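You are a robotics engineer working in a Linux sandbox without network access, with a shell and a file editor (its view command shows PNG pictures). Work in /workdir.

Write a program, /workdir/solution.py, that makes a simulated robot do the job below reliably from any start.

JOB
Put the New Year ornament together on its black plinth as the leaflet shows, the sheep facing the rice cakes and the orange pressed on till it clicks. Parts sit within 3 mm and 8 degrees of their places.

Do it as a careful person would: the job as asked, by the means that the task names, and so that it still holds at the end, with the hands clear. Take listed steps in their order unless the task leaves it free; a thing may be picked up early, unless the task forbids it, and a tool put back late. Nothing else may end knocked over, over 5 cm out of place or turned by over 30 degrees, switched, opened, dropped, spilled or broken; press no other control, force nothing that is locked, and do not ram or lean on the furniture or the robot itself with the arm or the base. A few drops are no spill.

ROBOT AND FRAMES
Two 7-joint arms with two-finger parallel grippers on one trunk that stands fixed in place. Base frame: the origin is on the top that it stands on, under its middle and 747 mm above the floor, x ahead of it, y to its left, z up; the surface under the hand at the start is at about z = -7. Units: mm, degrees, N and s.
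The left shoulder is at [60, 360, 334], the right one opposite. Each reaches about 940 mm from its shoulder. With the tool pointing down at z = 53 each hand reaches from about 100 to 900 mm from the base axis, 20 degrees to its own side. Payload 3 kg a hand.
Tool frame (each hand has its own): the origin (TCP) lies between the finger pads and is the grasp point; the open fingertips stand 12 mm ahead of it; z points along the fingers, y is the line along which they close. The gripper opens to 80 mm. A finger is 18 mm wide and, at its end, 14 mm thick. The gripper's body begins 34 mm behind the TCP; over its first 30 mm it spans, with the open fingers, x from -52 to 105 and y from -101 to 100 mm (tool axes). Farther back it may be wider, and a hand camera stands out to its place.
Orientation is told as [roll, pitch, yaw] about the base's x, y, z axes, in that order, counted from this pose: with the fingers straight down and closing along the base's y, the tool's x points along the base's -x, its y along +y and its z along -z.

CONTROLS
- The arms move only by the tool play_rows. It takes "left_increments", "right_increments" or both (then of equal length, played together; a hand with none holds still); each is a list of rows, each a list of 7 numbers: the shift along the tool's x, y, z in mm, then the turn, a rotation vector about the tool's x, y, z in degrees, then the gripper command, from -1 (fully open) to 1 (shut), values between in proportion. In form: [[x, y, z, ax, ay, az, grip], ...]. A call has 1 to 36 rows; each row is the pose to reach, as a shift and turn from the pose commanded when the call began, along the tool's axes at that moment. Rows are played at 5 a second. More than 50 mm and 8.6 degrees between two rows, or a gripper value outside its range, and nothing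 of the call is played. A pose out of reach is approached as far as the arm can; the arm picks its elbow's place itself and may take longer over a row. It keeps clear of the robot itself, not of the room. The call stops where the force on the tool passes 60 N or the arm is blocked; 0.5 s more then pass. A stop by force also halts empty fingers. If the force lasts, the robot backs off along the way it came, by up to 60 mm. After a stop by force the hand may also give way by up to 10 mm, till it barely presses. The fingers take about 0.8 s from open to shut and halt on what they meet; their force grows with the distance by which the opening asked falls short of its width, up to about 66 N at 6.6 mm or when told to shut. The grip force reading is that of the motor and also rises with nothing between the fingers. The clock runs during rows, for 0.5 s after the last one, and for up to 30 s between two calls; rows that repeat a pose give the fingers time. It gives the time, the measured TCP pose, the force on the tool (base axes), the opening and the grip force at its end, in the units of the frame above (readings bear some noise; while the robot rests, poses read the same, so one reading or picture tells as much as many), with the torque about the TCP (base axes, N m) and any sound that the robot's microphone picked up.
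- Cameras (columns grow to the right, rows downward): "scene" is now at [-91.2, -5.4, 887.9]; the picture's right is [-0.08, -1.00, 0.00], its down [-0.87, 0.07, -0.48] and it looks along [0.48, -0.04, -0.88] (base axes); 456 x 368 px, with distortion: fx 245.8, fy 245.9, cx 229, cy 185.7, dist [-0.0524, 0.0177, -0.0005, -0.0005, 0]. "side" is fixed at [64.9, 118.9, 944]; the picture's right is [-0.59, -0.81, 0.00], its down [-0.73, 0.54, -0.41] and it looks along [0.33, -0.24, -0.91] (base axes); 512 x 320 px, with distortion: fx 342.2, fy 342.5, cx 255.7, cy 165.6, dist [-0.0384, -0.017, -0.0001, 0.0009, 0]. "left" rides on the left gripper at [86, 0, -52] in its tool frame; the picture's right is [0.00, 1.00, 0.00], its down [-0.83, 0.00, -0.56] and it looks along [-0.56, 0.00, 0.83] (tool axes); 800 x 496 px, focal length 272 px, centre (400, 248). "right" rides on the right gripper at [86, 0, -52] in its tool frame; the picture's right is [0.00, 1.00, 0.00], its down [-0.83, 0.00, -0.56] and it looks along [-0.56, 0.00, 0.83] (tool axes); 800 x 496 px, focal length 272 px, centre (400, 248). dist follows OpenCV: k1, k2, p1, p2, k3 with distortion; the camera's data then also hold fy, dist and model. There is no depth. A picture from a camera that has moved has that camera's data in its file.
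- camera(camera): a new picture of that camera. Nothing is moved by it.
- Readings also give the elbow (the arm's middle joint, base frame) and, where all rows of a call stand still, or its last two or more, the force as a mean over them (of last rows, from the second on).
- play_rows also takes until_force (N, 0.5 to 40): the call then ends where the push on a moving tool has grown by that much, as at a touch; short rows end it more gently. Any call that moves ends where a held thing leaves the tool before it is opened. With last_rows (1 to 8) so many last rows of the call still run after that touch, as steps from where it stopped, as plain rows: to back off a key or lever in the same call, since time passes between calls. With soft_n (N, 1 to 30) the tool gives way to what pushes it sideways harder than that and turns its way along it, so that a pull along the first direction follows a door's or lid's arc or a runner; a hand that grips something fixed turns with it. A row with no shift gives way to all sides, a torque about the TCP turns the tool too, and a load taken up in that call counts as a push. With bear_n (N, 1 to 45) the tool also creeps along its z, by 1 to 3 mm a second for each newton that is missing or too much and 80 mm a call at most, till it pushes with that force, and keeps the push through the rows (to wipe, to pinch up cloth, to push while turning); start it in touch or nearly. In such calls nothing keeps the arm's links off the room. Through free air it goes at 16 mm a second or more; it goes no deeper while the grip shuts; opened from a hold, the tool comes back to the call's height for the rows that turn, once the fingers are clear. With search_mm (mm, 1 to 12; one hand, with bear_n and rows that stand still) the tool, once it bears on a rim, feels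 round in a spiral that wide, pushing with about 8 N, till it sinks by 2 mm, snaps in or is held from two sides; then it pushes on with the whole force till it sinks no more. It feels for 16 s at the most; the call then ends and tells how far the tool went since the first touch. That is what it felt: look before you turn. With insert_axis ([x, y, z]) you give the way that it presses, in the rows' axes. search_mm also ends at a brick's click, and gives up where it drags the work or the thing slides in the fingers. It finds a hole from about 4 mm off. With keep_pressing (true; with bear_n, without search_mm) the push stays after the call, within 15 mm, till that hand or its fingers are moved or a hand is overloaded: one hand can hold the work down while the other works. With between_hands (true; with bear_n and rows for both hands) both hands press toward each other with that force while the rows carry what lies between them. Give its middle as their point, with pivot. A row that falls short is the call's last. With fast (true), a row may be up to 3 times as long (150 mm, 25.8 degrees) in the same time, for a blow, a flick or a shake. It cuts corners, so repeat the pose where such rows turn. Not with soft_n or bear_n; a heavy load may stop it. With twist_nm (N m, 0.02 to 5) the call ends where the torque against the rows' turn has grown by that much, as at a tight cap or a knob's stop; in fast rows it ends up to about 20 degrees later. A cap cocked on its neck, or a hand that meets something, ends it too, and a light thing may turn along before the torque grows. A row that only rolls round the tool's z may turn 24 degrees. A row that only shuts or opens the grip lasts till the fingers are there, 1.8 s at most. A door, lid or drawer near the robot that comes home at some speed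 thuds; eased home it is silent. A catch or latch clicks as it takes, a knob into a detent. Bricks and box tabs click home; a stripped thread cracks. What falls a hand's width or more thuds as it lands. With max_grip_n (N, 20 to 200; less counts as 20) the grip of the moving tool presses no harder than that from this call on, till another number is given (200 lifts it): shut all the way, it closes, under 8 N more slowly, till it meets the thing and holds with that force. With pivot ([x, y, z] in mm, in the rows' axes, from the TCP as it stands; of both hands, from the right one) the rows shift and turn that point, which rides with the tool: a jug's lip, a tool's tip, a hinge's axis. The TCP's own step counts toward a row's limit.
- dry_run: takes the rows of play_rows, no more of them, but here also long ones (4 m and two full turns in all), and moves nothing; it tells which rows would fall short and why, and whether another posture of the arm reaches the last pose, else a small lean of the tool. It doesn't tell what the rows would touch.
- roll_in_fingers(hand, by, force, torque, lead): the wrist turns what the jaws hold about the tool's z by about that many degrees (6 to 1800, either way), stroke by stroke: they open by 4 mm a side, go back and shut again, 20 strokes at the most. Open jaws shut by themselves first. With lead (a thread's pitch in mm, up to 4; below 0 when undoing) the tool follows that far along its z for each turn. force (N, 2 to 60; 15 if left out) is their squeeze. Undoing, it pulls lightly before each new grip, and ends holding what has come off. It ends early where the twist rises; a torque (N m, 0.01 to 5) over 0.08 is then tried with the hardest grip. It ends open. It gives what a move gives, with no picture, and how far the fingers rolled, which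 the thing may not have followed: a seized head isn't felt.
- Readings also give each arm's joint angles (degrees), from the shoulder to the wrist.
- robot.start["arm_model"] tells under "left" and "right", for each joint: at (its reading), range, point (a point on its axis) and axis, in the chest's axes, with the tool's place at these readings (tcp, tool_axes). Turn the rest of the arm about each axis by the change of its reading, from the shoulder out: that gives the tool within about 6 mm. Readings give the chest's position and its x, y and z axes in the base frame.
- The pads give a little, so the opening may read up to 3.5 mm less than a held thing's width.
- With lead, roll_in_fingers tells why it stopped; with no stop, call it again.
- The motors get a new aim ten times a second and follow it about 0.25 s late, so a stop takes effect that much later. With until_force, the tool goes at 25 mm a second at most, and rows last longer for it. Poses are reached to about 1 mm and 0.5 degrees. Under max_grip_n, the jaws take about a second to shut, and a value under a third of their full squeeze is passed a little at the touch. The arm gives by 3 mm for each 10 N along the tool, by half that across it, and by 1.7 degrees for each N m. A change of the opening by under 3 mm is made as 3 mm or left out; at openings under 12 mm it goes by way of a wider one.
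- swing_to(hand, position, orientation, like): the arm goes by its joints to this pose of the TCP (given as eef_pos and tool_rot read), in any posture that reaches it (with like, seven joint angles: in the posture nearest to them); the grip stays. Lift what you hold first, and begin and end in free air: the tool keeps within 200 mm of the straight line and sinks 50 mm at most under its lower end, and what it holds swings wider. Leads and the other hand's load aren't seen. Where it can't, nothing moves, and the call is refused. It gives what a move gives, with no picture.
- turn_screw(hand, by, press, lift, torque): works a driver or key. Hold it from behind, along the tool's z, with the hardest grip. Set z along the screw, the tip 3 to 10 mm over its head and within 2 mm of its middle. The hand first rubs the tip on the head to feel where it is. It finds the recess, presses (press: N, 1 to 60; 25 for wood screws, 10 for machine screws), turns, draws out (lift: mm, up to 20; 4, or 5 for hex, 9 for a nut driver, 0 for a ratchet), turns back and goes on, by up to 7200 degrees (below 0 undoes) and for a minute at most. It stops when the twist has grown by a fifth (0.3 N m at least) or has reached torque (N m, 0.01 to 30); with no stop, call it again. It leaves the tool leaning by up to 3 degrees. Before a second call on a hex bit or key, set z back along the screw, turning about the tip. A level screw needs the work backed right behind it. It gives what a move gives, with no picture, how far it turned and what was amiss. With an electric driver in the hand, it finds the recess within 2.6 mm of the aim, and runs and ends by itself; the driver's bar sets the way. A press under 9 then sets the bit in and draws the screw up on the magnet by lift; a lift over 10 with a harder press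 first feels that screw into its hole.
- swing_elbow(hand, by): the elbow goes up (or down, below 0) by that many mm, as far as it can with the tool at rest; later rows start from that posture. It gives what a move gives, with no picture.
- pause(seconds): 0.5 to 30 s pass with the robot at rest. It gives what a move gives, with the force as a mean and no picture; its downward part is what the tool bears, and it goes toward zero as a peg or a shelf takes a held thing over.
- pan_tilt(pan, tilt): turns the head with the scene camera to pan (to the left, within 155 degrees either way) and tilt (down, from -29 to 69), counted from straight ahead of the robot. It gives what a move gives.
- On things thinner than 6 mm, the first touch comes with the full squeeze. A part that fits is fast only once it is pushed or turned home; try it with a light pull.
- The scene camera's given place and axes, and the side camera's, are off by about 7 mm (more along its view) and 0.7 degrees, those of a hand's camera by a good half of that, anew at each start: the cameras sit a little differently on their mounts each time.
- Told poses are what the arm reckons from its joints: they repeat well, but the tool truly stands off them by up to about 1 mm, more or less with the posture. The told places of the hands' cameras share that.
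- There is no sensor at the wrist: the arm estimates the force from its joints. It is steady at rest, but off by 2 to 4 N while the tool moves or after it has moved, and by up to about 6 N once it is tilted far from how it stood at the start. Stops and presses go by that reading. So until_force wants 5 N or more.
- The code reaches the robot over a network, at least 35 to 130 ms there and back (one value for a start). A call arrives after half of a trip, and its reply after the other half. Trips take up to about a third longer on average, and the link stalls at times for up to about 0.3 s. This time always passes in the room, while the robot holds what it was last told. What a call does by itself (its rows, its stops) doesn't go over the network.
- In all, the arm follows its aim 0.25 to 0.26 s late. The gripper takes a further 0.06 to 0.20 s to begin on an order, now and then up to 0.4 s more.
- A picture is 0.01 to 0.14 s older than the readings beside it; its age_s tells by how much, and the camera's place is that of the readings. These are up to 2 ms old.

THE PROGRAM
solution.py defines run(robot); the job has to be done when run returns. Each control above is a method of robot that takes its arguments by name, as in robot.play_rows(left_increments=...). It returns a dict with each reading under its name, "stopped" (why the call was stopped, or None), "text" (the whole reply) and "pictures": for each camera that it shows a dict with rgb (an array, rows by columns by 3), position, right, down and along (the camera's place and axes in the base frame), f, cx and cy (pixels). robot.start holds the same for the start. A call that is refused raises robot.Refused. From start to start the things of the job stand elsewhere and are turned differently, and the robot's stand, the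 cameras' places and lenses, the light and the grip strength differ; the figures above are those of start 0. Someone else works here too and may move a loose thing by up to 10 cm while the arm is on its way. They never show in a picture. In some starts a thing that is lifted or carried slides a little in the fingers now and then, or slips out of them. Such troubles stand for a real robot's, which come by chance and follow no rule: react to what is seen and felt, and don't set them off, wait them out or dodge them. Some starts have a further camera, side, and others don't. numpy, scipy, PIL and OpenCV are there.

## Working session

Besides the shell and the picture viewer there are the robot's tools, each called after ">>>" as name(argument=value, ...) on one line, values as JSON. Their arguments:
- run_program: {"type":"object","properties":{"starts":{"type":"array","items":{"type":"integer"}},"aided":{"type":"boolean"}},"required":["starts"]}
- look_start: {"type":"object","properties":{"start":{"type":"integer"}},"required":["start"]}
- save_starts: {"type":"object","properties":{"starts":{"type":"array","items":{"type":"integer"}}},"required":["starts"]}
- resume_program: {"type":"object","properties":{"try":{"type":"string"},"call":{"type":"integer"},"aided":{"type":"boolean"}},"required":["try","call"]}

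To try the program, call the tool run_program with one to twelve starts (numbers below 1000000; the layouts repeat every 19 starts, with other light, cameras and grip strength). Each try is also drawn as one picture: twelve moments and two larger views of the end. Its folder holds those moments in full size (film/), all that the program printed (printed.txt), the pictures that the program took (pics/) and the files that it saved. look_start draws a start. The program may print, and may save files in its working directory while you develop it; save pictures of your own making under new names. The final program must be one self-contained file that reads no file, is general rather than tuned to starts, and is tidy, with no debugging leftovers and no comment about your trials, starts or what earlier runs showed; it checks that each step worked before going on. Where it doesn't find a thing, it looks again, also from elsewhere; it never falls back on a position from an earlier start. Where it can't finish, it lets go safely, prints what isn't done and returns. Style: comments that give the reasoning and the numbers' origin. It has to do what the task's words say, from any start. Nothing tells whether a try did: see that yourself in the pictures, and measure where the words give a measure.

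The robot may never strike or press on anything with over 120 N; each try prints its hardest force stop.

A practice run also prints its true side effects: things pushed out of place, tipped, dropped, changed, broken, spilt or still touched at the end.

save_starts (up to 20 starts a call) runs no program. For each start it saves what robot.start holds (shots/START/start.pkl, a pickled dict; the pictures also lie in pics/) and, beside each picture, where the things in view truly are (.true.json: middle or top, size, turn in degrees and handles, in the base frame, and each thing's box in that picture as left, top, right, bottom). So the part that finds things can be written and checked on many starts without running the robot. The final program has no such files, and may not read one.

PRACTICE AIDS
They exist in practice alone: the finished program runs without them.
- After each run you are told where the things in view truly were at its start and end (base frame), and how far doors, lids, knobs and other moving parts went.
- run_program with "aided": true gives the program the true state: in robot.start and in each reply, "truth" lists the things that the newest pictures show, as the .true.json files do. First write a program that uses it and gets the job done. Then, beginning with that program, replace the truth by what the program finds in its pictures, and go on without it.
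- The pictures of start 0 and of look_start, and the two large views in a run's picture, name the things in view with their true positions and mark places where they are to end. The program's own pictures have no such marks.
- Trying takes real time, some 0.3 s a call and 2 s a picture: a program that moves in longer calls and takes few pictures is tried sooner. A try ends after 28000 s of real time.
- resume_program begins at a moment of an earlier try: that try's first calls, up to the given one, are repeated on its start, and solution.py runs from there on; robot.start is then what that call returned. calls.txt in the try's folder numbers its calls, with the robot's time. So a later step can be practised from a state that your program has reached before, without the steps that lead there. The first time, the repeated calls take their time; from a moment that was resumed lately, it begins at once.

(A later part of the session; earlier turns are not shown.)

```bash
cd /workdir && cat src/40_vision*
```

```text
# ---------------------------------------------------------------- seeing
# A thing is measured by laying its model's edges on the edges in pictures of the hands' cameras.

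LEAST, TYPICAL, MOST = np.array(list(PAINTS.values()), np.float32).transpose(2, 0, 1)
VIVID = [list(PAINTS).index(paint) for paint in ('red', 'orange', 'gold', 'green', 'white')]
BLUR = np.float32([0.06, 0.1, 0.2])  # how softly a paint's range ends, in each of its measures
MOUNT_SLACK = [3, 3, 5, 0.4, 0.4, 0.4]  # how far a hand's camera is off its told pose, as the robot's description has it
SURE, FOUND, DOUBTED = 0.5, 0.3, 0.2  # a thing in its place has a support of 0.4 to 0.8, a mere guess of about 0.1
CHANCE, CLEARLY = 0.04, 0.06  # by chance, a wrong fit may be better than the right one by the first, hardly by the second


def likeness(tones, paint):
    """1 where a colour lies in the paint's range, falling to 0 outside it."""
    excess = np.maximum(np.maximum(LEAST[paint] - tones, tones - MOST[paint]), 0) / BLUR
    return np.exp(-0.5 * (excess ** 2).sum(-1))


class Thing:
    """A model and where it is."""

    def __init__(self, name, shape, pose):
        self.name, self.shape, self.pose = name, shape, pose

    def at(self, pose):
        return Thing(self.name, self.shape, pose)

    @property
    def middle(self):
        return carry(self.pose, self.shape.middle)

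    @property
    def bottom(self):
        return carry(self.pose, self.shape.corners)[:, 2].min()

    def distance(self, other):
        """How far it is from another thing; below 0 where it reaches into that."""
        return other.shape.distance(carry(inv(other.pose) @ self.pose, self.shape.cloud[::5])).min()

    def cast(self, origin, rays):
        back = inv(self.pose)
        return self.shape.cast(carry(back, origin), rays @ back[:3, :3].T)


class View:
    """A picture from a hand's camera."""

    def __init__(self, picture, arm):
        self.arm, self.tool, self.told = arm, arm.pose, frame(picture['position'])
        self.told[:3, :3] = Rotation.from_matrix(np.c_[picture['right'], picture['down'], picture['along']]).as_matrix()
        self.focal, self.centre = picture['f'], np.array([picture['cx'], picture['cy']]) - 0.5
        self.rgb = picture['rgb'].astype(np.float32)
        # Paper, fingers and cakes are white, so the palest tenth of the picture shows its colour cast.
        colours = self.rgb[::3, ::3].reshape(-1, 3)
        colours = colours[colours.max(1) <= max(249, np.median(colours.max(1)))]
        self.white = np.median(colours[colours.min(1) >= np.percentile(colours.min(1), 90)], 0) + 1
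        self.fingers = [Thing('finger', FINGER, self.tool @ finger) for finger in finger_frames(arm.gap)]
        self.held = [arm.held.at(self.tool @ arm.held.pose)] if arm.held else []

    @property
    def pose(self):
        return self.told @ self.arm.mount_error

    def project(self, points):
        local = carry(inv(self.pose), points)
        return self.centre + self.focal * local[..., :2] / np.maximum(local[..., 2:], 1)

    def rays(self, pixels):
        return np.c_[(pixels - self.centre) / self.focal, np.ones(len(pixels))] @ self.pose[:3, :3].T

    def shows(self, pixels, margin=4):
        return (np.abs(pixels - self.centre) < self.centre - margin).all(-1)

    def colours(self, pixels):
        return cv2.remap(self.rgb, pixels.astype(np.float32), None, cv2.INTER_LINEAR)

    def tones(self, colours):
        """The measures in which PAINTS are told; the 0.08 keeps the grain of dark places down."""
        return np.log(colours / self.white + 0.08) @ np.float32([[1, 0, 0.5], [-1, 1, 0.5], [0, -1, 0]])

    def hidden(self, points, others):
        """Which points lie behind the fingers, what they hold or the other things."""
        eye, hidden = self.pose[:3, 3], np.zeros(len(points), bool)
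        rays = points - eye
        lengths = norm(rays, axis=1)
        for other in self.fingers + self.held + list(others):
            to = other.middle - eye
            near = ~hidden & (norm(np.cross(rays, to), axis=1) < other.shape.radius * lengths)
            if near.any():
                hidden[near] = (1 - other.cast(eye, rays[near])[0]) * lengths[near] > 0.3
        return hidden


def outline(thing, eye, focal, spacing, wanted=None):
    """Points on the edges of a thing that show from the eye, spacing pixels apart; for each a step of one
    pixel across the edge, and the paints before and behind that step."""
    shape, back = thing.shape, inv(thing.pose)
    edges, origin = shape.edges, carry(back, eye)
    first, second = edges[:, 6:9] @ origin + edges[:, 9] > 0, edges[:, 10:13] @ origin + edges[:, 13] > 0
    sharp = (edges[:, 6:9] * edges[:, 10:13]).sum(1) < 0.5  # gentler creases are shaded smoothly
    edges = edges[(first != second) | first & sharp]
    a, b = carry(thing.pose, edges[:, :3]) - eye, carry(thing.pose, edges[:, 3:6]) - eye
    across = np.cross(a, b)
    lengths = focal * norm(across, axis=1) / (norm(a, axis=1) * norm(b, axis=1))
    marks = np.arange(spacing / 2, lengths.sum(), spacing)
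    k = np.searchsorted(np.cumsum(lengths), marks)
    rays = a[k] + ((np.cumsum(lengths)[k] - marks) / lengths[k])[:, None] * (b - a)[k]
    steps = across[k] * (norm(rays, axis=1) / norm(across[k], axis=1) / focal)[:, None]
    keep = np.flatnonzero(wanted(eye + rays)) if wanted else np.arange(len(rays))
    keep = keep[(1 - thing.cast(eye, rays[keep])[0]) * norm(rays[keep], axis=1) < 0.3]
    rays, steps = rays[keep], steps[keep]
    far, piece, face = [r.reshape(2, -1) for r in thing.cast(eye, np.vstack([rays - 0.7 * steps, rays + 0.7 * steps]))]
    paints, normals = np.where(np.isfinite(far), shape.paints[piece], 0), shape.planes[face, :3]
    jump = np.abs(np.diff(np.minimum(far, 9), axis=0))[0] * norm(rays, axis=1) > 4
    real = (paints[0] != paints[1]) | (paints[0] > 0) & (jump | ((normals[0] * normals[1]).sum(1) < 0.5))
    return eye + rays[real], steps[real], paints[:, real]


class Edges:
    """A thing's outline in one view, with the offset and the strength of the picture's edge at each point."""

    def __init__(self, thing, view, reach, others=(), spacing=3):
        points, steps, paints = outline(thing, view.pose[:3, 3], view.focal, spacing,
                                        lambda points: view.shows(view.project(points)))
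        clear = ~(view.hidden(points - 3 * steps, others) | view.hidden(points + 3 * steps, others))
        self.view, self.points, paints = view, points[clear], paints[:, clear]
        pixels = view.project(self.points)
        along = view.project(self.points + 0.01 * np.cross(self.points - view.pose[:3, 3], steps[clear])) - pixels
        along /= norm(along, axis=1)[:, None]
        self.normals = along @ [[0, -1], [1, 0]]
        self.counts = np.where(paints[0] == paints[1], 0.4, 1.0)  # a crease shows only in a lucky light
        self.offsets = self.strengths = np.zeros(0)
        if not len(pixels):
            return
        self.counts /= cKDTree(pixels).query_ball_point(pixels, spacing / 3, return_length=True)  # edges may coincide
        offsets = np.arange(-reach - 1.5, reach + 1.6, 0.5)
        lines = pixels[:, None] + offsets[:, None] * self.normals[:, None]
        strips = [view.colours(lines + side * along[:, None]) for side in (-1, 0, 1)]
        colours = sum(strips) / 3
        change, sideways = norm(colours[:, 2:] - colours[:, :-2], axis=2), norm(strips[2] - strips[0], axis=2)[:, 3:-3]
        before, here, after = change[:, 1:-3], change[:, 2:-2], change[:, 3:-1]
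        tones = view.tones(colours)
        # An edge counts if it is distinct, runs the right way, and has the right paints on its two sides.
        least = 4 + 0.05 * norm(colours[:, 3:-3], axis=2)
        strength = here ** 2 / (here ** 2 + least ** 2 + 0.6 * sideways ** 2) * (here >= before) * (here > after)
        seen, expected = (tones[:, 6:] - tones[:, :-6]) / BLUR, (TYPICAL[paints[1]] - TYPICAL[paints[0]]) / BLUR
        agreement = (seen * expected[:, None]).sum(2) / (norm(seen, axis=2) * norm(expected, axis=1)[:, None] + 1e-6)
        sure = np.clip(norm(expected, axis=1) / 2 - 0.5, 0, 1)[:, None]
        strength *= 1 - sure * np.clip(0.6 - 1.2 * agreement, 0, 1)
        strength *= (0.6 + 0.4 * likeness(tones[:, :-6], paints[0, :, None])) * (0.6 + 0.4 * likeness(tones[:, 6:], paints[1, :, None]))
        offsets = offsets[3:-3] + 0.25 * (before - after) / np.minimum(before - 2 * here + after, -1e-6)
        best = np.arange(len(pixels)), (strength * np.exp(-(np.minimum(np.abs(offsets), 99) / reach) ** 2)).argmax(1)
        self.strengths = strength[best]
        self.offsets = np.where(self.strengths > 0, offsets[best], 0)
        # The models are good to about 0.15 mm. Errors along an outline hang together, so many points
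        # tell little more than twenty.
        noise = np.hypot(0.15 + reach / 15, 0.15 * view.focal / norm(self.points - view.pose[:3, 3], axis=1))
        self.weights = self.strengths * self.counts / (1 + (self.offsets / (0.3 + reach / 4)) ** 2) ** 2
        self.weights *= 20 / (20 + len(pixels)) / noise ** 2

    def slopes(self):
        """How far the offsets move with a shift of each point (base axes), and with the camera's pose."""
        local = carry(inv(self.view.pose), self.points)
        slopes = self.view.focal / local[:, 2:] * np.c_[self.normals, -(self.normals * local[:, :2]).sum(1) / local[:, 2]]
        return slopes @ self.view.pose[:3, :3].T, -np.c_[slopes, np.radians(np.cross(local, slopes))]


def support(thing, views, others=()):
    """The share of a thing's outline that the pictures bear out, and how many of its points they show."""
    found = shown = 0
    for view in views:
        edges = Edges(thing, view, 2, others)
        found += (edges.counts * edges.strengths * np.exp(-(edges.offsets / 1.3) ** 2)).sum()
        shown += edges.counts.sum()
    return found / (shown + 3), shown


def fit(thing, views, slack, reaches, others=(), pivot=None, calibrate=0.0):
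    """The thing moved onto its edges in the pictures, looking as many pixels far as each of reaches in turn.
    slack is how far it may be off, in shifts along and turns about the axes of pivot. With calibrate, the
    share by which its size may be off, that size and the mounts of the cameras are fitted, too."""
    pivot = frame(thing.middle) if pivot is None else pivot
    arms = list(dict.fromkeys(view.arm for view in views)) if calibrate else []
    slack = np.r_[slack, calibrate or 1e-6, MOUNT_SLACK * len(arms)]
    unknowns = np.r_[np.zeros(7), [x for arm in arms for x in (*arm.mount_error[:3, 3], *turn_of(arm.mount_error))]]
    start = inv(pivot) @ thing.pose
    for reach in reaches:
        normal, pull = np.diag(slack ** -2.0), -unknowns / slack ** 2
        for view in views:
            edges = Edges(thing, view, reach, others, max(2.5, reach * 0.7))
            if len(edges.points):
                slopes, camera = edges.slopes()
                slopes, levers = slopes @ pivot[:3, :3], carry(inv(pivot), edges.points) - unknowns[:3]
                rows = np.column_stack([slopes, np.radians(np.cross(levers, slopes)), (levers * slopes).sum(1),
                                        *[camera * (arm is view.arm) for arm in arms]])
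                normal += rows.T @ (rows * edges.weights[:, None])
                pull += rows.T @ (edges.offsets * edges.weights)
        unknowns += np.linalg.solve(normal, pull)
        size = np.diag([1 + unknowns[6]] * 3 + [1]) if calibrate else np.eye(4)
        thing = thing.at(pivot @ frame(unknowns[:3], unknowns[3:6]) @ size @ start)
        for arm, error in zip(arms, unknowns[7:].reshape(-1, 6)):
            arm.mount_error = frame(error[:3], error[3:])
    return thing


def best_of(fits, doubt=0.0):
    """The best of some pairs of a support and a thing; to beat the first, another has to be better by doubt."""
    return max(fits, key=lambda found: found[0] + doubt * (found is fits[0]))


def best_fit(guesses, views, slack, reach, others=(), pivot=None, doubt=0.0):
    """The support of the guess that fits best, and that guess fitted."""
    fits = [fit(guess, views, slack, np.geomspace(reach, 1.5, 5), others, pivot) for guess in guesses]
    return best_of([(support(thing, views, others)[0], thing) for thing in fits], doubt)


def calibrated(thing, views):
    """Fit a level thing, its size and the mount of the camera to pictures from several sides; gives the support in the
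    poorest of them, and the thing. A mount may be 10 mm off, too far for the edges to pull it in. So the thing is first
    found in each picture by itself, and all is then set to bring its corners to where they were found."""
    arm, corners = views[0].arm, thing.shape.corners[::10]
    guesses = [thing.at(frame((x, y, 0)) @ thing.pose) for x in (-12, -4, 4, 12) for y in (-12, -4, 4, 12)]
    finds = [(view, *best_fit(guesses, [view], (8, 8, 12, 0.5, 0.5, 3), 9)) for view in views]
    marks = [(view, view.project(carry(seen.pose, corners))) for view, score, seen in finds if score > FOUND]

    def posed(unknowns):
        arm.mount_error = frame(unknowns[5:8], unknowns[8:])
        return thing.at(frame(unknowns[:3]) @ thing.pose @ spin(unknowns[3]) @ np.diag([1 + unknowns[4]] * 3 + [1]))

    def misses(unknowns):
        points = carry(posed(unknowns).pose, corners)
        return np.concatenate([unknowns / (20, 20, 6, 5, 0.02, *MOUNT_SLACK)] + [(view.project(points) - at).ravel() for view, at in marks])

    thing = posed(least_squares(misses, np.zeros(11), loss='soft_l1').x)
    thing = fit(thing, views, (10, 10, 6, 0.1, 0.1, 5), (5, 4, 3, 2, 2, 1.5), calibrate=0.02)
    return min(support(thing, [view])[0] for view in views), thing


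class Map:
    """Pictures laid on level planes and averaged, to find where a model's view from above fits in."""
    TURNS = 8  # directions of edges that are told apart

    def __init__(self, views, centre, half, step, blind=()):
        self.views, self.step, self.layers = views, step, {}
        self.size = tuple(int(2 * h / step) for h in half)
        self.corner = np.array(centre[:2]) - half
        self.pictures = []
        for view in views:
            fine = step * view.focal / max(view.pose[2, 3] - centre[2], 80)  # pixels to a cell
            clear = np.ones(view.rgb.shape[:2], np.uint8)
            for thing in view.fingers + view.held + list(blind):
                for piece in thing.shape.pieces:
                    cv2.fillConvexPoly(clear, cv2.convexHull(view.project(carry(thing.pose, piece)).astype(np.int32)), 0)
            self.pictures.append(np.dstack([cv2.GaussianBlur(view.rgb, (0, 0), 0.3 * fine), cv2.erode(clear, np.ones((9, 9)))]))

    def layer(self, height):
        """For each cell at that height, how like each paint it is and how like an edge in each direction."""
        if height not in self.layers:
            total, seen = np.zeros((len(PAINTS) + self.TURNS, *self.size[::-1]), np.float32), 0
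            cells = np.array([[self.step, 0, self.corner[0]], [0, self.step, self.corner[1]], [0, 0, height], [0, 0, 1]])
            for view, picture in zip(self.views, self.pictures):
                lens = np.array([[view.focal, 0, view.centre[0]], [0, view.focal, view.centre[1]], [0, 0, 1]])
                warp = lens @ inv(view.pose)[:3] @ cells
                flat = cv2.warpPerspective(picture, warp, self.size, flags=cv2.INTER_LINEAR | cv2.WARP_INVERSE_MAP)
                depth = warp[2, 0] * np.arange(self.size[0]) + warp[2, 1] * np.arange(self.size[1])[:, None] + warp[2, 2]
                weight = cv2.erode(flat[..., 3], np.ones((3, 3))) * (depth > 20) * np.float32(300 / np.maximum(depth, 150))
                tones = view.tones(flat[..., :3])
                gx, gy = [cv2.Sobel(tones / BLUR, -1, k, 1 - k, scale=1 / 8) for k in (1, 0)]
                xx, xy, yy = [(a * b) @ np.ones(3, np.float32) for a, b in ((gx, gx), (gx, gy), (gy, gy))]
                for paint in range(1, len(PAINTS)):
                    total[paint] += weight * likeness(tones, paint)
                for k, a in enumerate(np.arange(self.TURNS) * 2 * np.pi / self.TURNS):
                    along = np.maximum(((xx - yy) * float(np.cos(a)) + 2 * xy * float(np.sin(a))) / (xx + yy + 0.12), 0)
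                    total[len(PAINTS) + k] += weight * cv2.dilate(along ** 2, np.ones((2, 2)))
                seen = seen + weight
            self.layers[height] = total / (seen + 0.3)
        return self.layers[height]

    def match(self, points, slopes, paints, weights, yaw):
        """For each cell, the weighted sum of what lies under a set of marks that is centred there and turned
        by yaw. A mark asks for its paint or, where it has none, for an edge with its slope."""
        (w, h), total, rise = self.size, np.zeros(self.size[::-1], np.float32), 2 * self.step
        shifts = np.round(carry(spin(yaw), points)[:, :2] / self.step).astype(int)
        kinds = np.where(paints, paints, len(PAINTS) + np.round((slopes + yaw) * self.TURNS / 180).astype(int) % self.TURNS)
        for z, kind, (x, y), weight in zip(points[:, 2].tolist(), kinds, shifts.tolist(), weights.tolist()):
            layer = self.layer(rise * round(z / rise))
            total[max(-y, 0):h - y, max(-x, 0):w - x] += weight * layer[kind, max(y, 0):h + y, max(x, 0):w + x]
        return total

    def search(self, thing, yaws, count):
        """The best few places for a thing that lies as this one does, turned by any of the yaws."""
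        thing = thing.at(frame((*-thing.middle[:2], 0)) @ thing.pose)
        eye, radius = thing.middle + 3000 * UP, thing.shape.radius
        points, steps, paints = outline(thing, eye, 3000 / self.step, max(1.0, radius / self.step / 12),
                                        lambda points: points[:, 2] < 150)  # what is higher shows in too few views
        # Each edge should show, with the thing's paint on its side of it and not on the other.
        marks = [(point, np.degrees(np.arctan2(step[1], step[0])), 0, 1) for point, step in zip(points, steps)]
        for side, way in (0, -1), (1, 1):
            for point, step, paint, other in zip(points, steps, paints[side], paints[1 - side]):
                if paint and paint != other:
                    marks += [(point + way * step, 0, paint, 0.6), (point - way * step * (1 if other else 2), 0, paint, -0.6)]
        marks = [*map(np.array, zip(*marks))]
        scores = np.array([self.match(*marks, yaw) for yaw in yaws]) / len(points)
        # And none of its vivid paints may be missing.
        rays = np.c_[np.mgrid[-radius:radius:24j, -radius:radius:24j].reshape(2, -1).T, np.full(576, -3000)]
        far, piece, _ = thing.cast(eye, rays)
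        hit = np.isfinite(far)
        points, paints = eye + rays[hit] * far[hit, None], thing.shape.paints[piece[hit]]
        for paint in VIVID:
            patch = points[paints == paint]
            if len(patch) > 0.06 * len(points):
                patch = patch[::len(patch) // 12 + 1]
                ones = np.ones(len(patch), int)
                scores *= np.minimum([0.3 + 1.4 * self.match(patch, ones, paint * ones, ones / len(ones), yaw) for yaw in yaws], 1)
        found, spread = [], int(max(12, radius / 3) / self.step)
        for _ in range(count):
            k, y, x = np.unravel_index(scores.argmax(), scores.shape)
            place = frame((*(self.corner + (x * self.step, y * self.step)), 0)) @ spin(yaws[k])
            found.append(thing.at(place @ thing.pose))
            scores[np.abs(wrap(yaws - yaws[k])) < 60, max(y - spread, 0):y + spread, max(x - spread, 0):x + spread] = 0
        return found
```

```bash
cd /workdir && cat src/60_job*
```

```text
# ---------------------------------------------------------------- the job

HIGH = 365.0  # a swing that begins this high stays over the leaflet
BLIND = 185.0  # and at this height the hand is over any part, seen or not
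ENTERED = 3.5  # a part that is this far below a socket's rim is past its chamfer
# Where a part that met a rim is tried next. It is least sure along the tool's x, which the camera looks along.
MISSES = [(0, 0, 0), (1.2, 0, 0), (-1.2, 0, 0), (0, 1.2, 0), (0, -1.2, 0), (2.5, 0, 0), (-2.5, 0, 0)]
TRIES = 14  # looks, detours and tries for one step


def sits(step, errors):
    """Whether these measures, taken together, put a step's part well within the job's 3 mm and 8 degrees of its seat.
    No socket holds a bamboo's yaw, which a picture tells to about 3 degrees."""
    errors = [(error[:3, 3], turn_of(error)) for error in errors if error is not None]
    shift, turn = np.median(errors, 0) if errors else np.full((2, 3), np.inf)
    return norm(shift) < 2.4 and norm(turn[:2] if step.name in ROUND else turn) < (4.5 if step.name == 'bamboo' else 6)


class Job:
    def __init__(self, robot):
        self.robot, self.scene = robot, Scene()
        self.arms = [Arm(robot, side) for side in SIDE]
        self.busy = None  # the arm that is over the table
        self.tried = []  # the hands' poses at the grips that were tried in this step
        self.unsure = False  # whether something has gone wrong since the last look round
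        self.clicked, self.presses = False, 0  # whether the orange has clicked, and how often it was pushed from above

    # ---- getting about

    def rise(self, arm):
        """Take the hand up from among the things, and upright if there is room for that."""
        if arm.pose[2, 3] > HIGH - 10:
            return
        planner, (x, y, _) = Planner(self.scene, leeway=1.5), arm.pose[:3, 3] - arm.shoulder
        bearing, out = np.clip(np.degrees(np.arctan2(y, x)), -50, 50), np.clip(np.hypot(x, y), 380, 560)
        above = raised(arm.pose, HIGH - arm.pose[2, 3])
        spot = (*(arm.shoulder + carry(spin(bearing), (out, 0, 0)))[:2], HIGH)
        goals = [tool_pose(spot, unfold(above)[3] + turn) for turn in (0, 45, -45)] + [frame(spot - above[:3, 3]) @ above]
        for goal in goals:
            way = planner.route(arm, arm.joints, arm.pose, goal, arm.gap, arm.held)
            if way and arm.gets_along(way[0]):
                return arm.travel(*way[0])
        # Hemmed in: straight up as far as the robot lets it, and once it is over everything, away from the robot.
        arm.play(line(arm.pose, above))
        if BLIND < arm.pose[2, 3] < HIGH - 10:
            arm.play(line(arm.pose, frame((330 - arm.pose[0, 3], -arm.pose[1, 3] / 2, 0)) @ arm.pose))
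            arm.play(line(arm.pose, raised(arm.pose, HIGH - arm.pose[2, 3])))

    def park(self):
        if self.busy:
            self.rise(self.busy)
            self.busy.swing(PARKED)
            self.busy = None

    def employ(self, arm, joints):
        """Bring that arm over the table, with the other out of its way."""
        self.rise(arm) if self.busy is arm else self.park()
        self.busy = arm
        arm.swing(joints)

    def way_to(self, arm, goal, lowest=0.0):
        """The legs of a way to that pose, or None. An empty hand may first swing to a fresh posture."""
        planner = Planner(self.scene)
        for joints in [None] * (self.busy is arm) + ([] if arm.held else list(planner.postures(arm, goal))):
            if joints is not None:
                if not planner.route(arm, joints, arm.model.forward(joints)[0], goal, OPEN, None, lowest):
                    continue
                self.employ(arm, joints)
            way = planner.route(arm, arm.joints, arm.pose, goal, OPEN, arm.held, lowest)
            if way and arm.gets_along(way[0]):
                return way[0]

    def approach(self, arm, legs):
        """Follow a route, making sure before the way down that nothing there has been moved."""
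        arm.travel(*legs[:2])
        view, held = arm.look(), arm.held
        if held and self.watch_held(arm, view) and norm(arm.held.middle - held.middle) > 15:
            raise Trouble(f'the {held.name} has slid in the fingers')
        for thing in self.recheck([view]):
            raise Trouble(f'the {thing.name} has been moved')
        arm.travel(legs[2])

    # ---- looking

    def look_at(self, arm, target, distance, yaw=0.0, pitch=34.0):
        """A picture of the target, from farther off if need be, or None where the arm can't get there.
        At this pitch the camera looks straight down."""
        pose = spin(yaw) @ frame(turn=(0, pitch, 0)) @ DOWN
        for way in distance, distance + 100:
            pose[:3, 3] = np.array((*target[:2], self.scene.table + 20)) - pose[:3, :3] @ (CAMERA + way * SIGHT)
            legs = self.way_to(arm, pose, BLIND)
            if legs:
                arm.travel(legs[0])
                arm.opening = arm.opening if arm.held else OPEN
                arm.travel(*legs[1:])
                return arm.look()

    def sweep(self, arm, places, distance):
        """Pictures from over these places, which are told for the left arm and mirrored for the right."""
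        views = [self.look_at(arm, (x, y * SIDE[arm.side]), distance) for x, y in places]
        return [view for view in views if view]

    def handiest(self, place):
        return min(self.arms, key=lambda arm: stretch_cost(arm, tool_pose((*place[:2], 200))) - 0.3 * (arm is self.busy))

    def calibrate(self, arm, views):
        """Measure the plinth from several sides, which also gives the kit's size, the table's height and how
        this hand's camera sits. Gives the pictures and the plinth, with the kit's size in its pose."""
        scene = self.scene
        score, plinth = scene.find('plinth', scene.chart(views, ((340, 0), (240, 340)), 4))
        scene.plinth = plinth
        for turn, pitch, distance in (0, 34, 270), (-85, 0, 230), (0, 0, 230), (85, 0, 230):
            views = views + [self.look_at(arm, plinth.middle, distance, turn - 45 * SIDE[arm.side], pitch)]
        views = [view for view in views if view]
        level = frame(plinth.pose[:3, 3]) @ spin(heading(plinth.pose)) @ np.diag([scene.scale] * 3 + [1])
        score, plinth = calibrated(Thing('plinth', Shape(MODELS['plinth']), level), views)
        if score < DOUBTED or len(views) < 4:
            raise Trouble('the plinth is not where it was first seen')
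        return views, plinth

    def survey(self):
        """Find the leaflet, the plinth and the parts."""
        scene, measured, overview = self.scene, [], []
        for arm in self.arms:
            arm.move(raised(arm.pose, max(0, HIGH - arm.pose[2, 3])))
        for arm in self.arms:
            arm.swing(PARKED)
        for arm in self.arms:
            for attempt in range(4):
                arm.mount_error = np.eye(4)
                views = self.sweep(arm, [(370 - 30 * attempt, 200), (370 - 30 * attempt, -30)], 400)
                scene.leaflet = scene.leaflet or scene.find('leaflet', scene.chart(views, ((450, 0), (350, 450)), 6), (-150, -30))[1]
                try:
                    measured.append(self.calibrate(arm, views))
                    break
                except Trouble:
                    if attempt == 3:
                        raise
            overview += self.sweep(arm, [(340, 30), (400, 200), (400, 380)], 300)
        # Both hands have to agree on the kit's size and on the table.
        scene.resize(np.mean([norm(plinth.pose[:3, 0]) for _, plinth in measured]))
        scene.table = np.mean([plinth.pose[2, 3] for _, plinth in measured])
        for views, plinth in measured:
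            plinth = Thing('plinth', scene.shapes['plinth'], frame((*plinth.pose[:2, 3], scene.table)) @ spin(heading(plinth.pose)))
            pose = fit(plinth, views, (3, 3, 0.01, 0.1, 0.1, 2), (3, 2, 1.5), pivot=frame(plinth.pose[:3, 3]), calibrate=1e-6).pose
            scene.plinth = plinth.at(frame((*pose[:2, 3], scene.table)) @ spin(heading(pose)))
        scene.leaflet = scene.settle(scene.grounded(scene.leaflet), overview, [])[1]
        scene.find_missing(overview)
        if scene.missing():
            self.search_table(0)

    def search_table(self, attempt):
        """Look all over the table for missing parts, from other places at each attempt."""
        places = [(x + 25 * (attempt % 3), y + 40 * (attempt % 4)) for x, y in ((260, -20), (400, 0), (440, 180), (400, 380))]
        views = [view for arm in sorted(self.arms, key=lambda arm: arm is not self.busy) for view in self.sweep(arm, places, 280)]
        self.recheck(views)
        self.scene.find_missing(views)

    def look_round(self):
        """After a mishap: see what has changed round the hand, and find again what is missing there."""
        scene, arm = self.scene, self.busy or self.arms[0]
        near = np.clip(arm.pose[:2, 3], (200, -480), (560, 480))
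        attitude = (unfold(arm.pose)[3], 10) if arm.held else (0, 34)  # what is held isn't swung about
        arm = arm if arm.held else self.handiest(near)
        views = [self.look_at(arm, near + shift, 300, *attitude) for shift in ((0, 60), (0, -60), (-50, 0))]
        views = [view for view in views if view]
        self.recheck(views)
        if views and not arm.held:
            scene.find_missing(views, (near, (230, 230)))
        self.unsure = bool(arm.held) and len(scene.missing()) > 1  # that has to wait till the hand is empty

    def recheck(self, views):
        """Follow the plinth if it has been moved, and forget what the pictures show to be gone from its place."""
        scene, gone = self.scene, []
        for thing in [scene.plinth] + scene.trays + scene.loose:
            others = scene.others(thing)
            seeing = [view for view in views if view.shows(view.project(thing.middle), 15) and norm(view.pose[:3, 3] - thing.middle) < 400]
            score, shown = support(thing, seeing, others)
            if shown > 60 and score < DOUBTED:
                score, seen = scene.pin_down(thing, seeing, others)
                if score > SURE:
                    scene.move_plinth(seen.pose) if thing is scene.plinth else setattr(thing, 'pose', seen.pose)
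                elif score < FOUND:
                    gone.append(thing)
        if scene.plinth in gone:
            score, plinth = scene.find('plinth', scene.chart(views, (scene.plinth.middle[:2], (240, 240)), 4))
            if score > FOUND:
                scene.move_plinth(plinth.pose)
        scene.trays = [tray for tray in scene.trays if tray not in gone]
        scene.loose = [part for part in scene.loose if part not in gone]
        return gone

    def watch_held(self, arm, view, felt=()):
        """Measure how the part sits in the fingers; it may have slid down between the pads, or turned there.
        Among many guesses one may fit by chance, so a slide has to fit clearly better, unless it was felt too."""
        others, part, view.held = self.scene.others(), arm.held, []
        down = -arm.pose[2, :3] * (1, 0, 1)

        def fitted(ways, turns, slack, reach, along=down):
            guesses = [part.at(arm.pose @ frame(np.multiply(along, way), turn) @ arm.taken) for way in ways for turn in turns]
            return best_fit(guesses, [view], slack, reach, others, arm.pose)

        straight, snug, loose = [(0, 0, 0)], (0.8, 0.7, 0.7, 0.7, 1, 1.5), (1, 0.7, 2, 1.5, 1.5, 1.5)
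        hold = carry(arm.pose @ arm.taken, part.shape.corners)[:, 2].max() - fingertips(arm.pose, arm.gap)
        score, seen = fitted([0], straight, snug, 5)
        slides = [(0.02, fitted(felt, straight, loose, 6))] if felt else []
        slides.append((0.1, fitted(np.arange(3, np.clip(hold, 4, 36), 4), straight, loose, 6)))
        if part.name in ('bamboo', 'orange') or hold < 12:  # the pads don't square these
            slides.append((CLEARLY, fitted([0], [(tilt, 0, 0) for tilt in (-4, 4, -11, 11)], (0.8, 0.7, 0.7, 3, 1, 1.5), 5)))
        if part.name == 'screen' and felt:  # it is seen edge on, so a fit hardly moves it lengthwise
            slides.append((CLEARLY, fitted((-4.5, -3, -1.5, 1.5, 3, 4.5), straight, snug, 5, (1, 0, 0))))
        if score < SURE:
            slides.append((0.15, fitted((0, 5, 11), [(0, turn, 0) for turn in (-10, 10, -22, 22)], (3, 0.7, 3, 1, 6, 2), 8)))
        shown = support(seen, [view], others)[1]
        for gain, (slid_score, slid) in slides:
            # A guess that hides much of its outline behind the fingers has proved so much less.
            slid_score = DOUBTED + (slid_score - DOUBTED) * min(1, 1.3 * support(slid, [view], others)[1] / (shown + 1))
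            if slid_score > max(score + gain, FOUND):
                score, seen, arm.taken = slid_score, slid, inv(arm.pose) @ slid.pose
        arm.held, view.held = seen.at(inv(arm.pose) @ seen.pose), [seen]
        return score

    def watch_plinth(self, view, step):
        """Measure the plinth, which is light and may have been nudged. The fit may tilt it a little to take up
        the camera's errors, so it is levelled again about the place where the step's part enters."""
        scene = self.scene
        score, plinth = scene.pin_down(scene.grounded(scene.plinth), [view], scene.others(scene.plinth), 8)
        if score > FOUND:
            entry = (step.seat + step.depth * UP) * scene.scale
            scene.move_plinth(frame(carry(plinth.pose, entry)) @ spin(heading(plinth.pose)) @ frame(-entry))
        return score

    def misfit(self, step, view):
        """How that step's part stands off its seat in a picture, or None if it isn't seen there."""
        scene, part = self.scene, self.scene.placed[step]
        self.watch_plinth(view, step)
        leans, yaws = (0, -3.5, 3.5) if step.name in RACKS else [0], (0, -15, 15, -30, 30) if step.name == 'bamboo' else [0]
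        guesses = [part.at(part.pose @ frame(turn=(lean, 0, yaw))) for lean in leans for yaw in yaws]
        score, seen = best_fit(guesses, [view], (0.7, 0.7, 2, 3, 3, 12), 5, scene.others(part), part.pose, CHANCE)
        twisted = step.name == 'bamboo' and scene.best_twin(seen, [view], scene.others(part))[0] > score + CLEARLY
        return inv(part.pose) @ seen.pose if score > FOUND and not twisted else None

    def front_view(self, turn):
        """A picture of the ornament, taken that many degrees round from its front."""
        plinth = self.scene.plinth
        return self.look_at(self.handiest(plinth.middle), plinth.middle, 250, heading(plinth.pose) + 90 + turn, 0)

    def verify(self, step, views):
        """Make sure that a part sits in its place, looking from other sides while that is in doubt.
        If it doesn't, it counts as loose again: on its socket's rim, or somewhere yet to be found."""
        scene, views, errors = self.scene, list(views), [self.misfit(step, view) for view in views]
        if sits(step, errors):
            return
        for view in filter(None, map(self.front_view, (0, 60, -60))):
< truncated lines 257-268 >
...ace')

    # ---- handling

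    def fetch(self, part, goals, depth, askew=False):
        """Take a part in a grip that gets it to one of the goals; False if there is no such grip."""
        picks = Planner(self.scene, part).picks(self.arms, part, goals, depth, self.tried, askew=askew)
        for pick in itertools.islice(picks, 8):
            self.employ(pick.arm, pick.joints)
            if pick.arm.gets_along(pick.legs + pick.rest):
                self.tried.append((pick.arm, pick.tool))
                self.take(part, pick)
                return True
        return False

    def take(self, part, pick):
        """Grip a part and lift it."""
        scene, arm, grip = self.scene, pick.arm, pick.grip
        arm.opening = pick.opening
        self.approach(arm, pick.legs)
        scene.loose.remove(part)  # whatever goes wrong from here on, it has to be found anew
        views = []
        for way in 30, 25:
            views.append(arm.look())
            score, seen = scene.pin_down(part, views, scene.others(), 4)
            if min(score, support(seen, views[-1:], scene.others())[0] + 0.1) < FOUND or norm(seen.middle - part.middle) > 8:
                raise Trouble(f'the {part.name} is not where it was')
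            if scene.best_twin(seen, views, scene.others())[0] > score + CLEARLY:
                raise Trouble(f'the {part.name} is turned another way than it seemed')
            tool = seen.pose @ inv(part.pose) @ pick.tool
            arm.move(backed(tool, way), 20)
        if arm.feel(tool, step=3) < 3:
            arm.grip(0)
        if arm.opening or not grip.width - 5 < arm.gap < pick.opening - SPARE + 2:  # the pads give by up to 3.5 mm
            self.let_go(arm)
            raise Trouble(f'the fingers did not get round the {part.name}')
        # The pads centre the part and square it; what the hand is off in their plane remains.
        error = inv(arm.pose) @ tool
        arm.taken = frame(error[:3, 3] * (1, 0, 1), turn_of(error) * (0, 1, 0)) @ inv(grip.pose)
        arm.held, arm.width = part.at(arm.taken), arm.gap
        arm.move(scene.lifted(arm.pose, part), 8)
        self.watch_held(arm, arm.look())
        if apart(inv(arm.held.pose), grip.pose)[0] > (10 if part.name == 'screen' else 4.5):  # too little hold is left
            if self.set_down(arm, tool @ inv(grip.pose), (arm.pose @ arm.held.pose - seen.pose)[2, 3] - 6):
                raise Trouble(f'the {part.name} slid in the fingers as it was lifted')

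    def let_go(self, arm):
        arm.held = None
        arm.grip(arm.opening or arm.gap + 1 + RELEASE)
        arm.move(backed(arm.pose, HOVER), 15)

    def bring(self, arm, goals, depth):
        """Carry the held part to over one of the goals, by way of another posture if need be.
        Gives that goal, or None if there is no way in this grip."""
        planner, grip = Planner(self.scene, leeway=1.5), Grip(inv(arm.held.pose), arm.gap + 1, 0)
        options = planner.placings(arm, arm.held, grip, goals, depth)
        for joints in [None] + [joints for _, goal in options[:2] for joints in planner.postures(arm, goal @ grip.pose)]:
            if joints is not None:
                if not any(planner.carries(arm, joints, arm.model.forward(joints)[0], arm.held, grip, options, depth)):
                    continue
                self.employ(arm, joints)
            for goal, legs, rest in planner.carries(arm, arm.joints, arm.pose, arm.held, grip, options, depth):
                if arm.gets_along(legs + rest):
                    self.approach(arm, legs)
                    return goal

    def aim(self, arm, step, goal):
        """Line the held part up just over its socket, with both in one picture so that the camera's errors
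        cancel. Gives the goal as it is seen now, or None if the way has to be planned anew."""
        scene = self.scene
        offset, planned = inv(scene.seat(step)) @ goal, goal @ inv(arm.held.pose)
        for closer in True, False:
            view = arm.look()
            self.watch_held(arm, view)
            if self.watch_plinth(view, step) < DOUBTED:
                raise Trouble('the plinth is not where it was')
            goal = scene.seat(step) @ offset
            tool = goal @ inv(arm.held.pose)
            way, turn = apart(tool, planned)
            if way > 8 or turn > 4:
                return None
            if closer:
                arm.feel(raised(tool, step.depth * scene.scale + 6), step=4)
        return goal

    def lower(self, arm, goal, depth):
        """Let the held part down into a socket that deep; True if it went in. Where it meets the rim, a round part
        is rubbed about on it. That would turn any other in the fingers, so those are tried a little to each side."""
        name, start = arm.held.name, arm.pose

        def short():
            return (arm.pose @ arm.held.pose - goal)[2, 3]

        for miss in carry(spin(unfold(start)[3]), MISSES[:1] if name in ROUND else MISSES):
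            tool = frame(miss) @ goal @ inv(arm.held.pose)
            if apart(tool, start)[1] > 5:  # it has turned in the fingers, and the hand may not have room to follow
                break
            arm.place(raised(tool, np.clip(depth + 2, short() - 6, short())))
            arm.feel(raised(tool, -1.5))
            if short() > 2.5:  # it may have slid down in the fingers, and so be at the bottom or on the rim
                self.watch_held(arm, arm.look(), [way for way in (short(), short() - depth) if way > 2.5])
            if name in ROUND and short() > depth - ENTERED:
                arm.search(4)
            if 2 < short() < depth - ENTERED:  # it is in, but rubs
                arm.feel(raised(arm.pose, -short() - 3), 18)
            if short() < (4 if name in RACKS else depth - ENTERED):  # a board that is barely in would topple
                return True
            arm.move(raised(arm.pose, max(depth - short(), 0) + 4), 5)
        return False

    def press(self, arm, forces):
        """Push down with each of these forces till the orange clicks; the stop comes some 8 N late."""
        for force in forces:
            if not arm.clicked:
                arm.feel(raised(arm.pose, -5 - 0.4 * force), force)  # the arm gives by 0.3 mm a newton
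        self.clicked = arm.clicked

    def reach_over(self, step, height, yaws, gap):
        """Bring an empty hand over a part that is in its place, and make sure that it still is. Gives the arm and
        a pose at that height on the part where there is room for the hand with that gap."""
        part = self.scene.placed[step]
        planner, stances = Planner(self.scene, part), [tool_pose((0, 0, height), yaw) for yaw in yaws]
        options = [(planner.stance_cost(part.pose @ stance, gap, part) + stretch_cost(arm, part.pose @ stance), arm, stance)
                   for arm in self.arms for stance in stances]
        for _, arm, stance in sorted((option for option in options if option[0] < np.inf), key=lambda option: option[0]):
            legs = self.way_to(arm, raised(part.pose @ stance, 50))
            if legs:
                self.approach(arm, legs)
                if sits(step, [self.misfit(step, arm.look())]):
                    return arm, part.pose @ stance
                self.verify(step, [])
        raise Trouble(f'no hand gets over the {step.name}')

    def press_from_above(self, step):
        """The click takes up to 42 N, which is more than a grip passes on; so push with the shut fingertips."""
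        arm, tool = self.reach_over(step, self.scene.shapes[step.name].corners[:, 2].max() + 12, range(0, 360, 30), 0)
        arm.clicked = False
        arm.grip(0)
        arm.place(raised(tool, 8))
        arm.feel(raised(tool, -4))
        self.press(arm, (25, 40, 40))
        arm.move(raised(arm.pose, HOVER), 15)
        arm.grip(OPEN)
        self.verify(step, [arm.look()])

    def straighten(self, step):
        """A jolt tips the screen against the side of its slot, which takes its middle 4 mm off. A pinch rights it."""
        arm, tool = self.reach_over(step, 106 * self.scene.scale, (0, 180), 34)
        arm.grip(34)
        if arm.feel(tool, step=3) < 3:
            arm.place(tool)
            arm.grip(0)
        self.let_go(arm)

    def insert(self, arm, step):
        """Put the held part into its socket or on the peg and let go; or set it down if that fails in this grip."""
        scene, part, depth = self.scene, arm.held, step.depth * self.scene.scale
        arm.clicked = False
        for _ in range(3):
            goal = self.bring(arm, scene.goals(step), depth)
            if goal is None:
                break
            try:
                goal = self.aim(arm, step, goal)
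                if goal is None or not self.lower(arm, goal, depth):
                    continue
                if step.name == 'orange':
                    self.press(arm, [22])
            except Slip as slip:  # from right over its place, it may well have dropped into it
                print(slip)
            scene.placed[step] = part.at(scene.seat(step))
            self.let_go(arm)
            return self.verify(step, [arm.look()])
        known = list(scene.loose)
        self.put_down(arm, scene.seat(step))
        scene.loose = [other for other in scene.loose if other in known]  # it may have been seen wrongly
        raise Trouble(f'the {step.name} would not go in from this grip')

    def set_down(self, arm, goal, depth):
        """Lower the held part to a resting place right under it and let go; False if something is in the way."""
        scene, part = self.scene, arm.held.at(goal)
        arm.feel(raised(goal @ inv(arm.held.pose), depth + 6), step=4)
        if not self.lower(arm, goal, depth):
            return False
        self.let_go(arm)
        score, seen = scene.pin_down(part, [arm.look()], scene.others())
        if score > FOUND and goal[2, 2] > 0.95:
            scene.loose.append(seen)
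        else:  # it may have rolled or toppled
            self.unsure = True
        return True

    def put_down(self, arm, seat, goals=None):
        """Carry the held part to one of the goals and set it down, or else wherever this grip allows."""
        scene, depth = self.scene, RACK_DEPTH * self.scene.scale
        anywhere = Planner(scene).waypoints(arm.held.at(arm.pose @ arm.held.pose), seat)
        for goals in itertools.chain([goals] if goals else [], anywhere):
            goal = self.bring(arm, goals, depth)
            if goal is not None:
                view = arm.look()
                self.watch_held(arm, view)
                for tray in scene.trays:
                    if tray.name == arm.held.name + ' tray':  # a rack has to be hit to a millimetre
                        seen = scene.grounded(scene.pin_down(tray, [view], scene.others(tray), 4)[1])
                        goal, tray.pose = seen.pose @ inv(tray.pose) @ goal, seen.pose
                if self.set_down(arm, goal, depth):
                    return
        raise Trouble(f'there is no place to set the {arm.held.name} down')

    # ---- the steps

    def is_done(self, step):
        return step in self.scene.placed and (step.name != 'orange' or self.clicked or self.presses >= 3)

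    def advance(self, step, attempt):
        """Do the next thing that a step needs: find its part, make it fit to be taken, put it in, or press it home."""
        scene, arm, seat = self.scene, self.busy, self.scene.seat(step)
        if step in scene.placed:
            self.presses += 1
            return self.press_from_above(step)
        if arm and arm.held:
            return self.insert(arm, step) if arm.held.name == step.name else self.put_down(arm, seat)
        parts = [part for part in scene.loose if part.name == step.name]
        for part in parts:
            if self.fetch(part, scene.goals(step), step.depth * scene.scale):
                return self.insert(self.busy, step)
        for part in parts:
            for other, goals in Planner(scene, part).detours(self.arms, part, step):
                if self.fetch(other, goals, RACK_DEPTH * scene.scale, askew=True):
                    return self.put_down(self.busy, seat, goals)
        scene.loose = [part for part in scene.loose if part not in parts]  # they may have been seen wrongly
        self.search_table(attempt)

    def do(self, step):
        """One step of the leaflet, taken up again from how things are after any mishap."""
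        self.tried = []
        for attempt in range(TRIES):
            try:
                if self.unsure:
                    self.look_round()
                self.advance(step, attempt)
            except (Trouble, self.robot.Refused) as trouble:
                print(f'{step.name}: {trouble}')
                self.unsure = True
            if self.is_done(step):
                return
        raise Trouble(f'the {step.name} could not be put in its place')

    def inspect(self):
        """See that no later step has upset an earlier one; True if all is well. The clicked orange holds the cakes."""
        views = [view for view in map(self.front_view, (35, -35)) if view]
        self.recheck(views)
        for step in STEPS:
            if step.name not in ROUND:
                self.verify(step, views)
        errors = [error for error in (self.misfit(STEPS[0], view) for view in views) if error is not None]
        if errors and min(angle_between(error[:3, 2], UP) for error in errors) > 2:
            self.straighten(STEPS[0])
            return False
        return True

    def assemble(self):
        self.survey()
        for _ in range(5):
            for step in STEPS:
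                if not self.is_done(step):
                    self.do(step)
            try:
                if self.inspect():
                    return
            except (Trouble, self.robot.Refused) as trouble:
                print(f'Inspection: {trouble}')
                self.unsure = True
        raise Trouble('the ornament did not pass the inspection')

    def finish(self):
        """Leave with empty hands, clear of the work."""
        arm = self.busy
        try:
            if arm and arm.held:
                self.put_down(arm, self.scene.plinth.pose)
        except Trouble:
            if arm.held:
                arm.feel(raised(arm.pose, self.scene.table - arm.pose[2, 3]))
                self.let_go(arm)
        self.park()


def run(robot):
    job, faults = Job(robot), []
    for stage in job.assemble, job.finish:
        try:
            stage()
        except Exception as error:  # whatever it was, the hands have to let go safely
            faults.append(str(error))
    faults += [f'the {step.name} is not in its place' for step in STEPS if step not in job.scene.placed]
    if not job.clicked:
        faults.append('the orange was not heard to click')
    print('Not done: ' + '; '.join(faults) if faults else 'The ornament is together.')
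```

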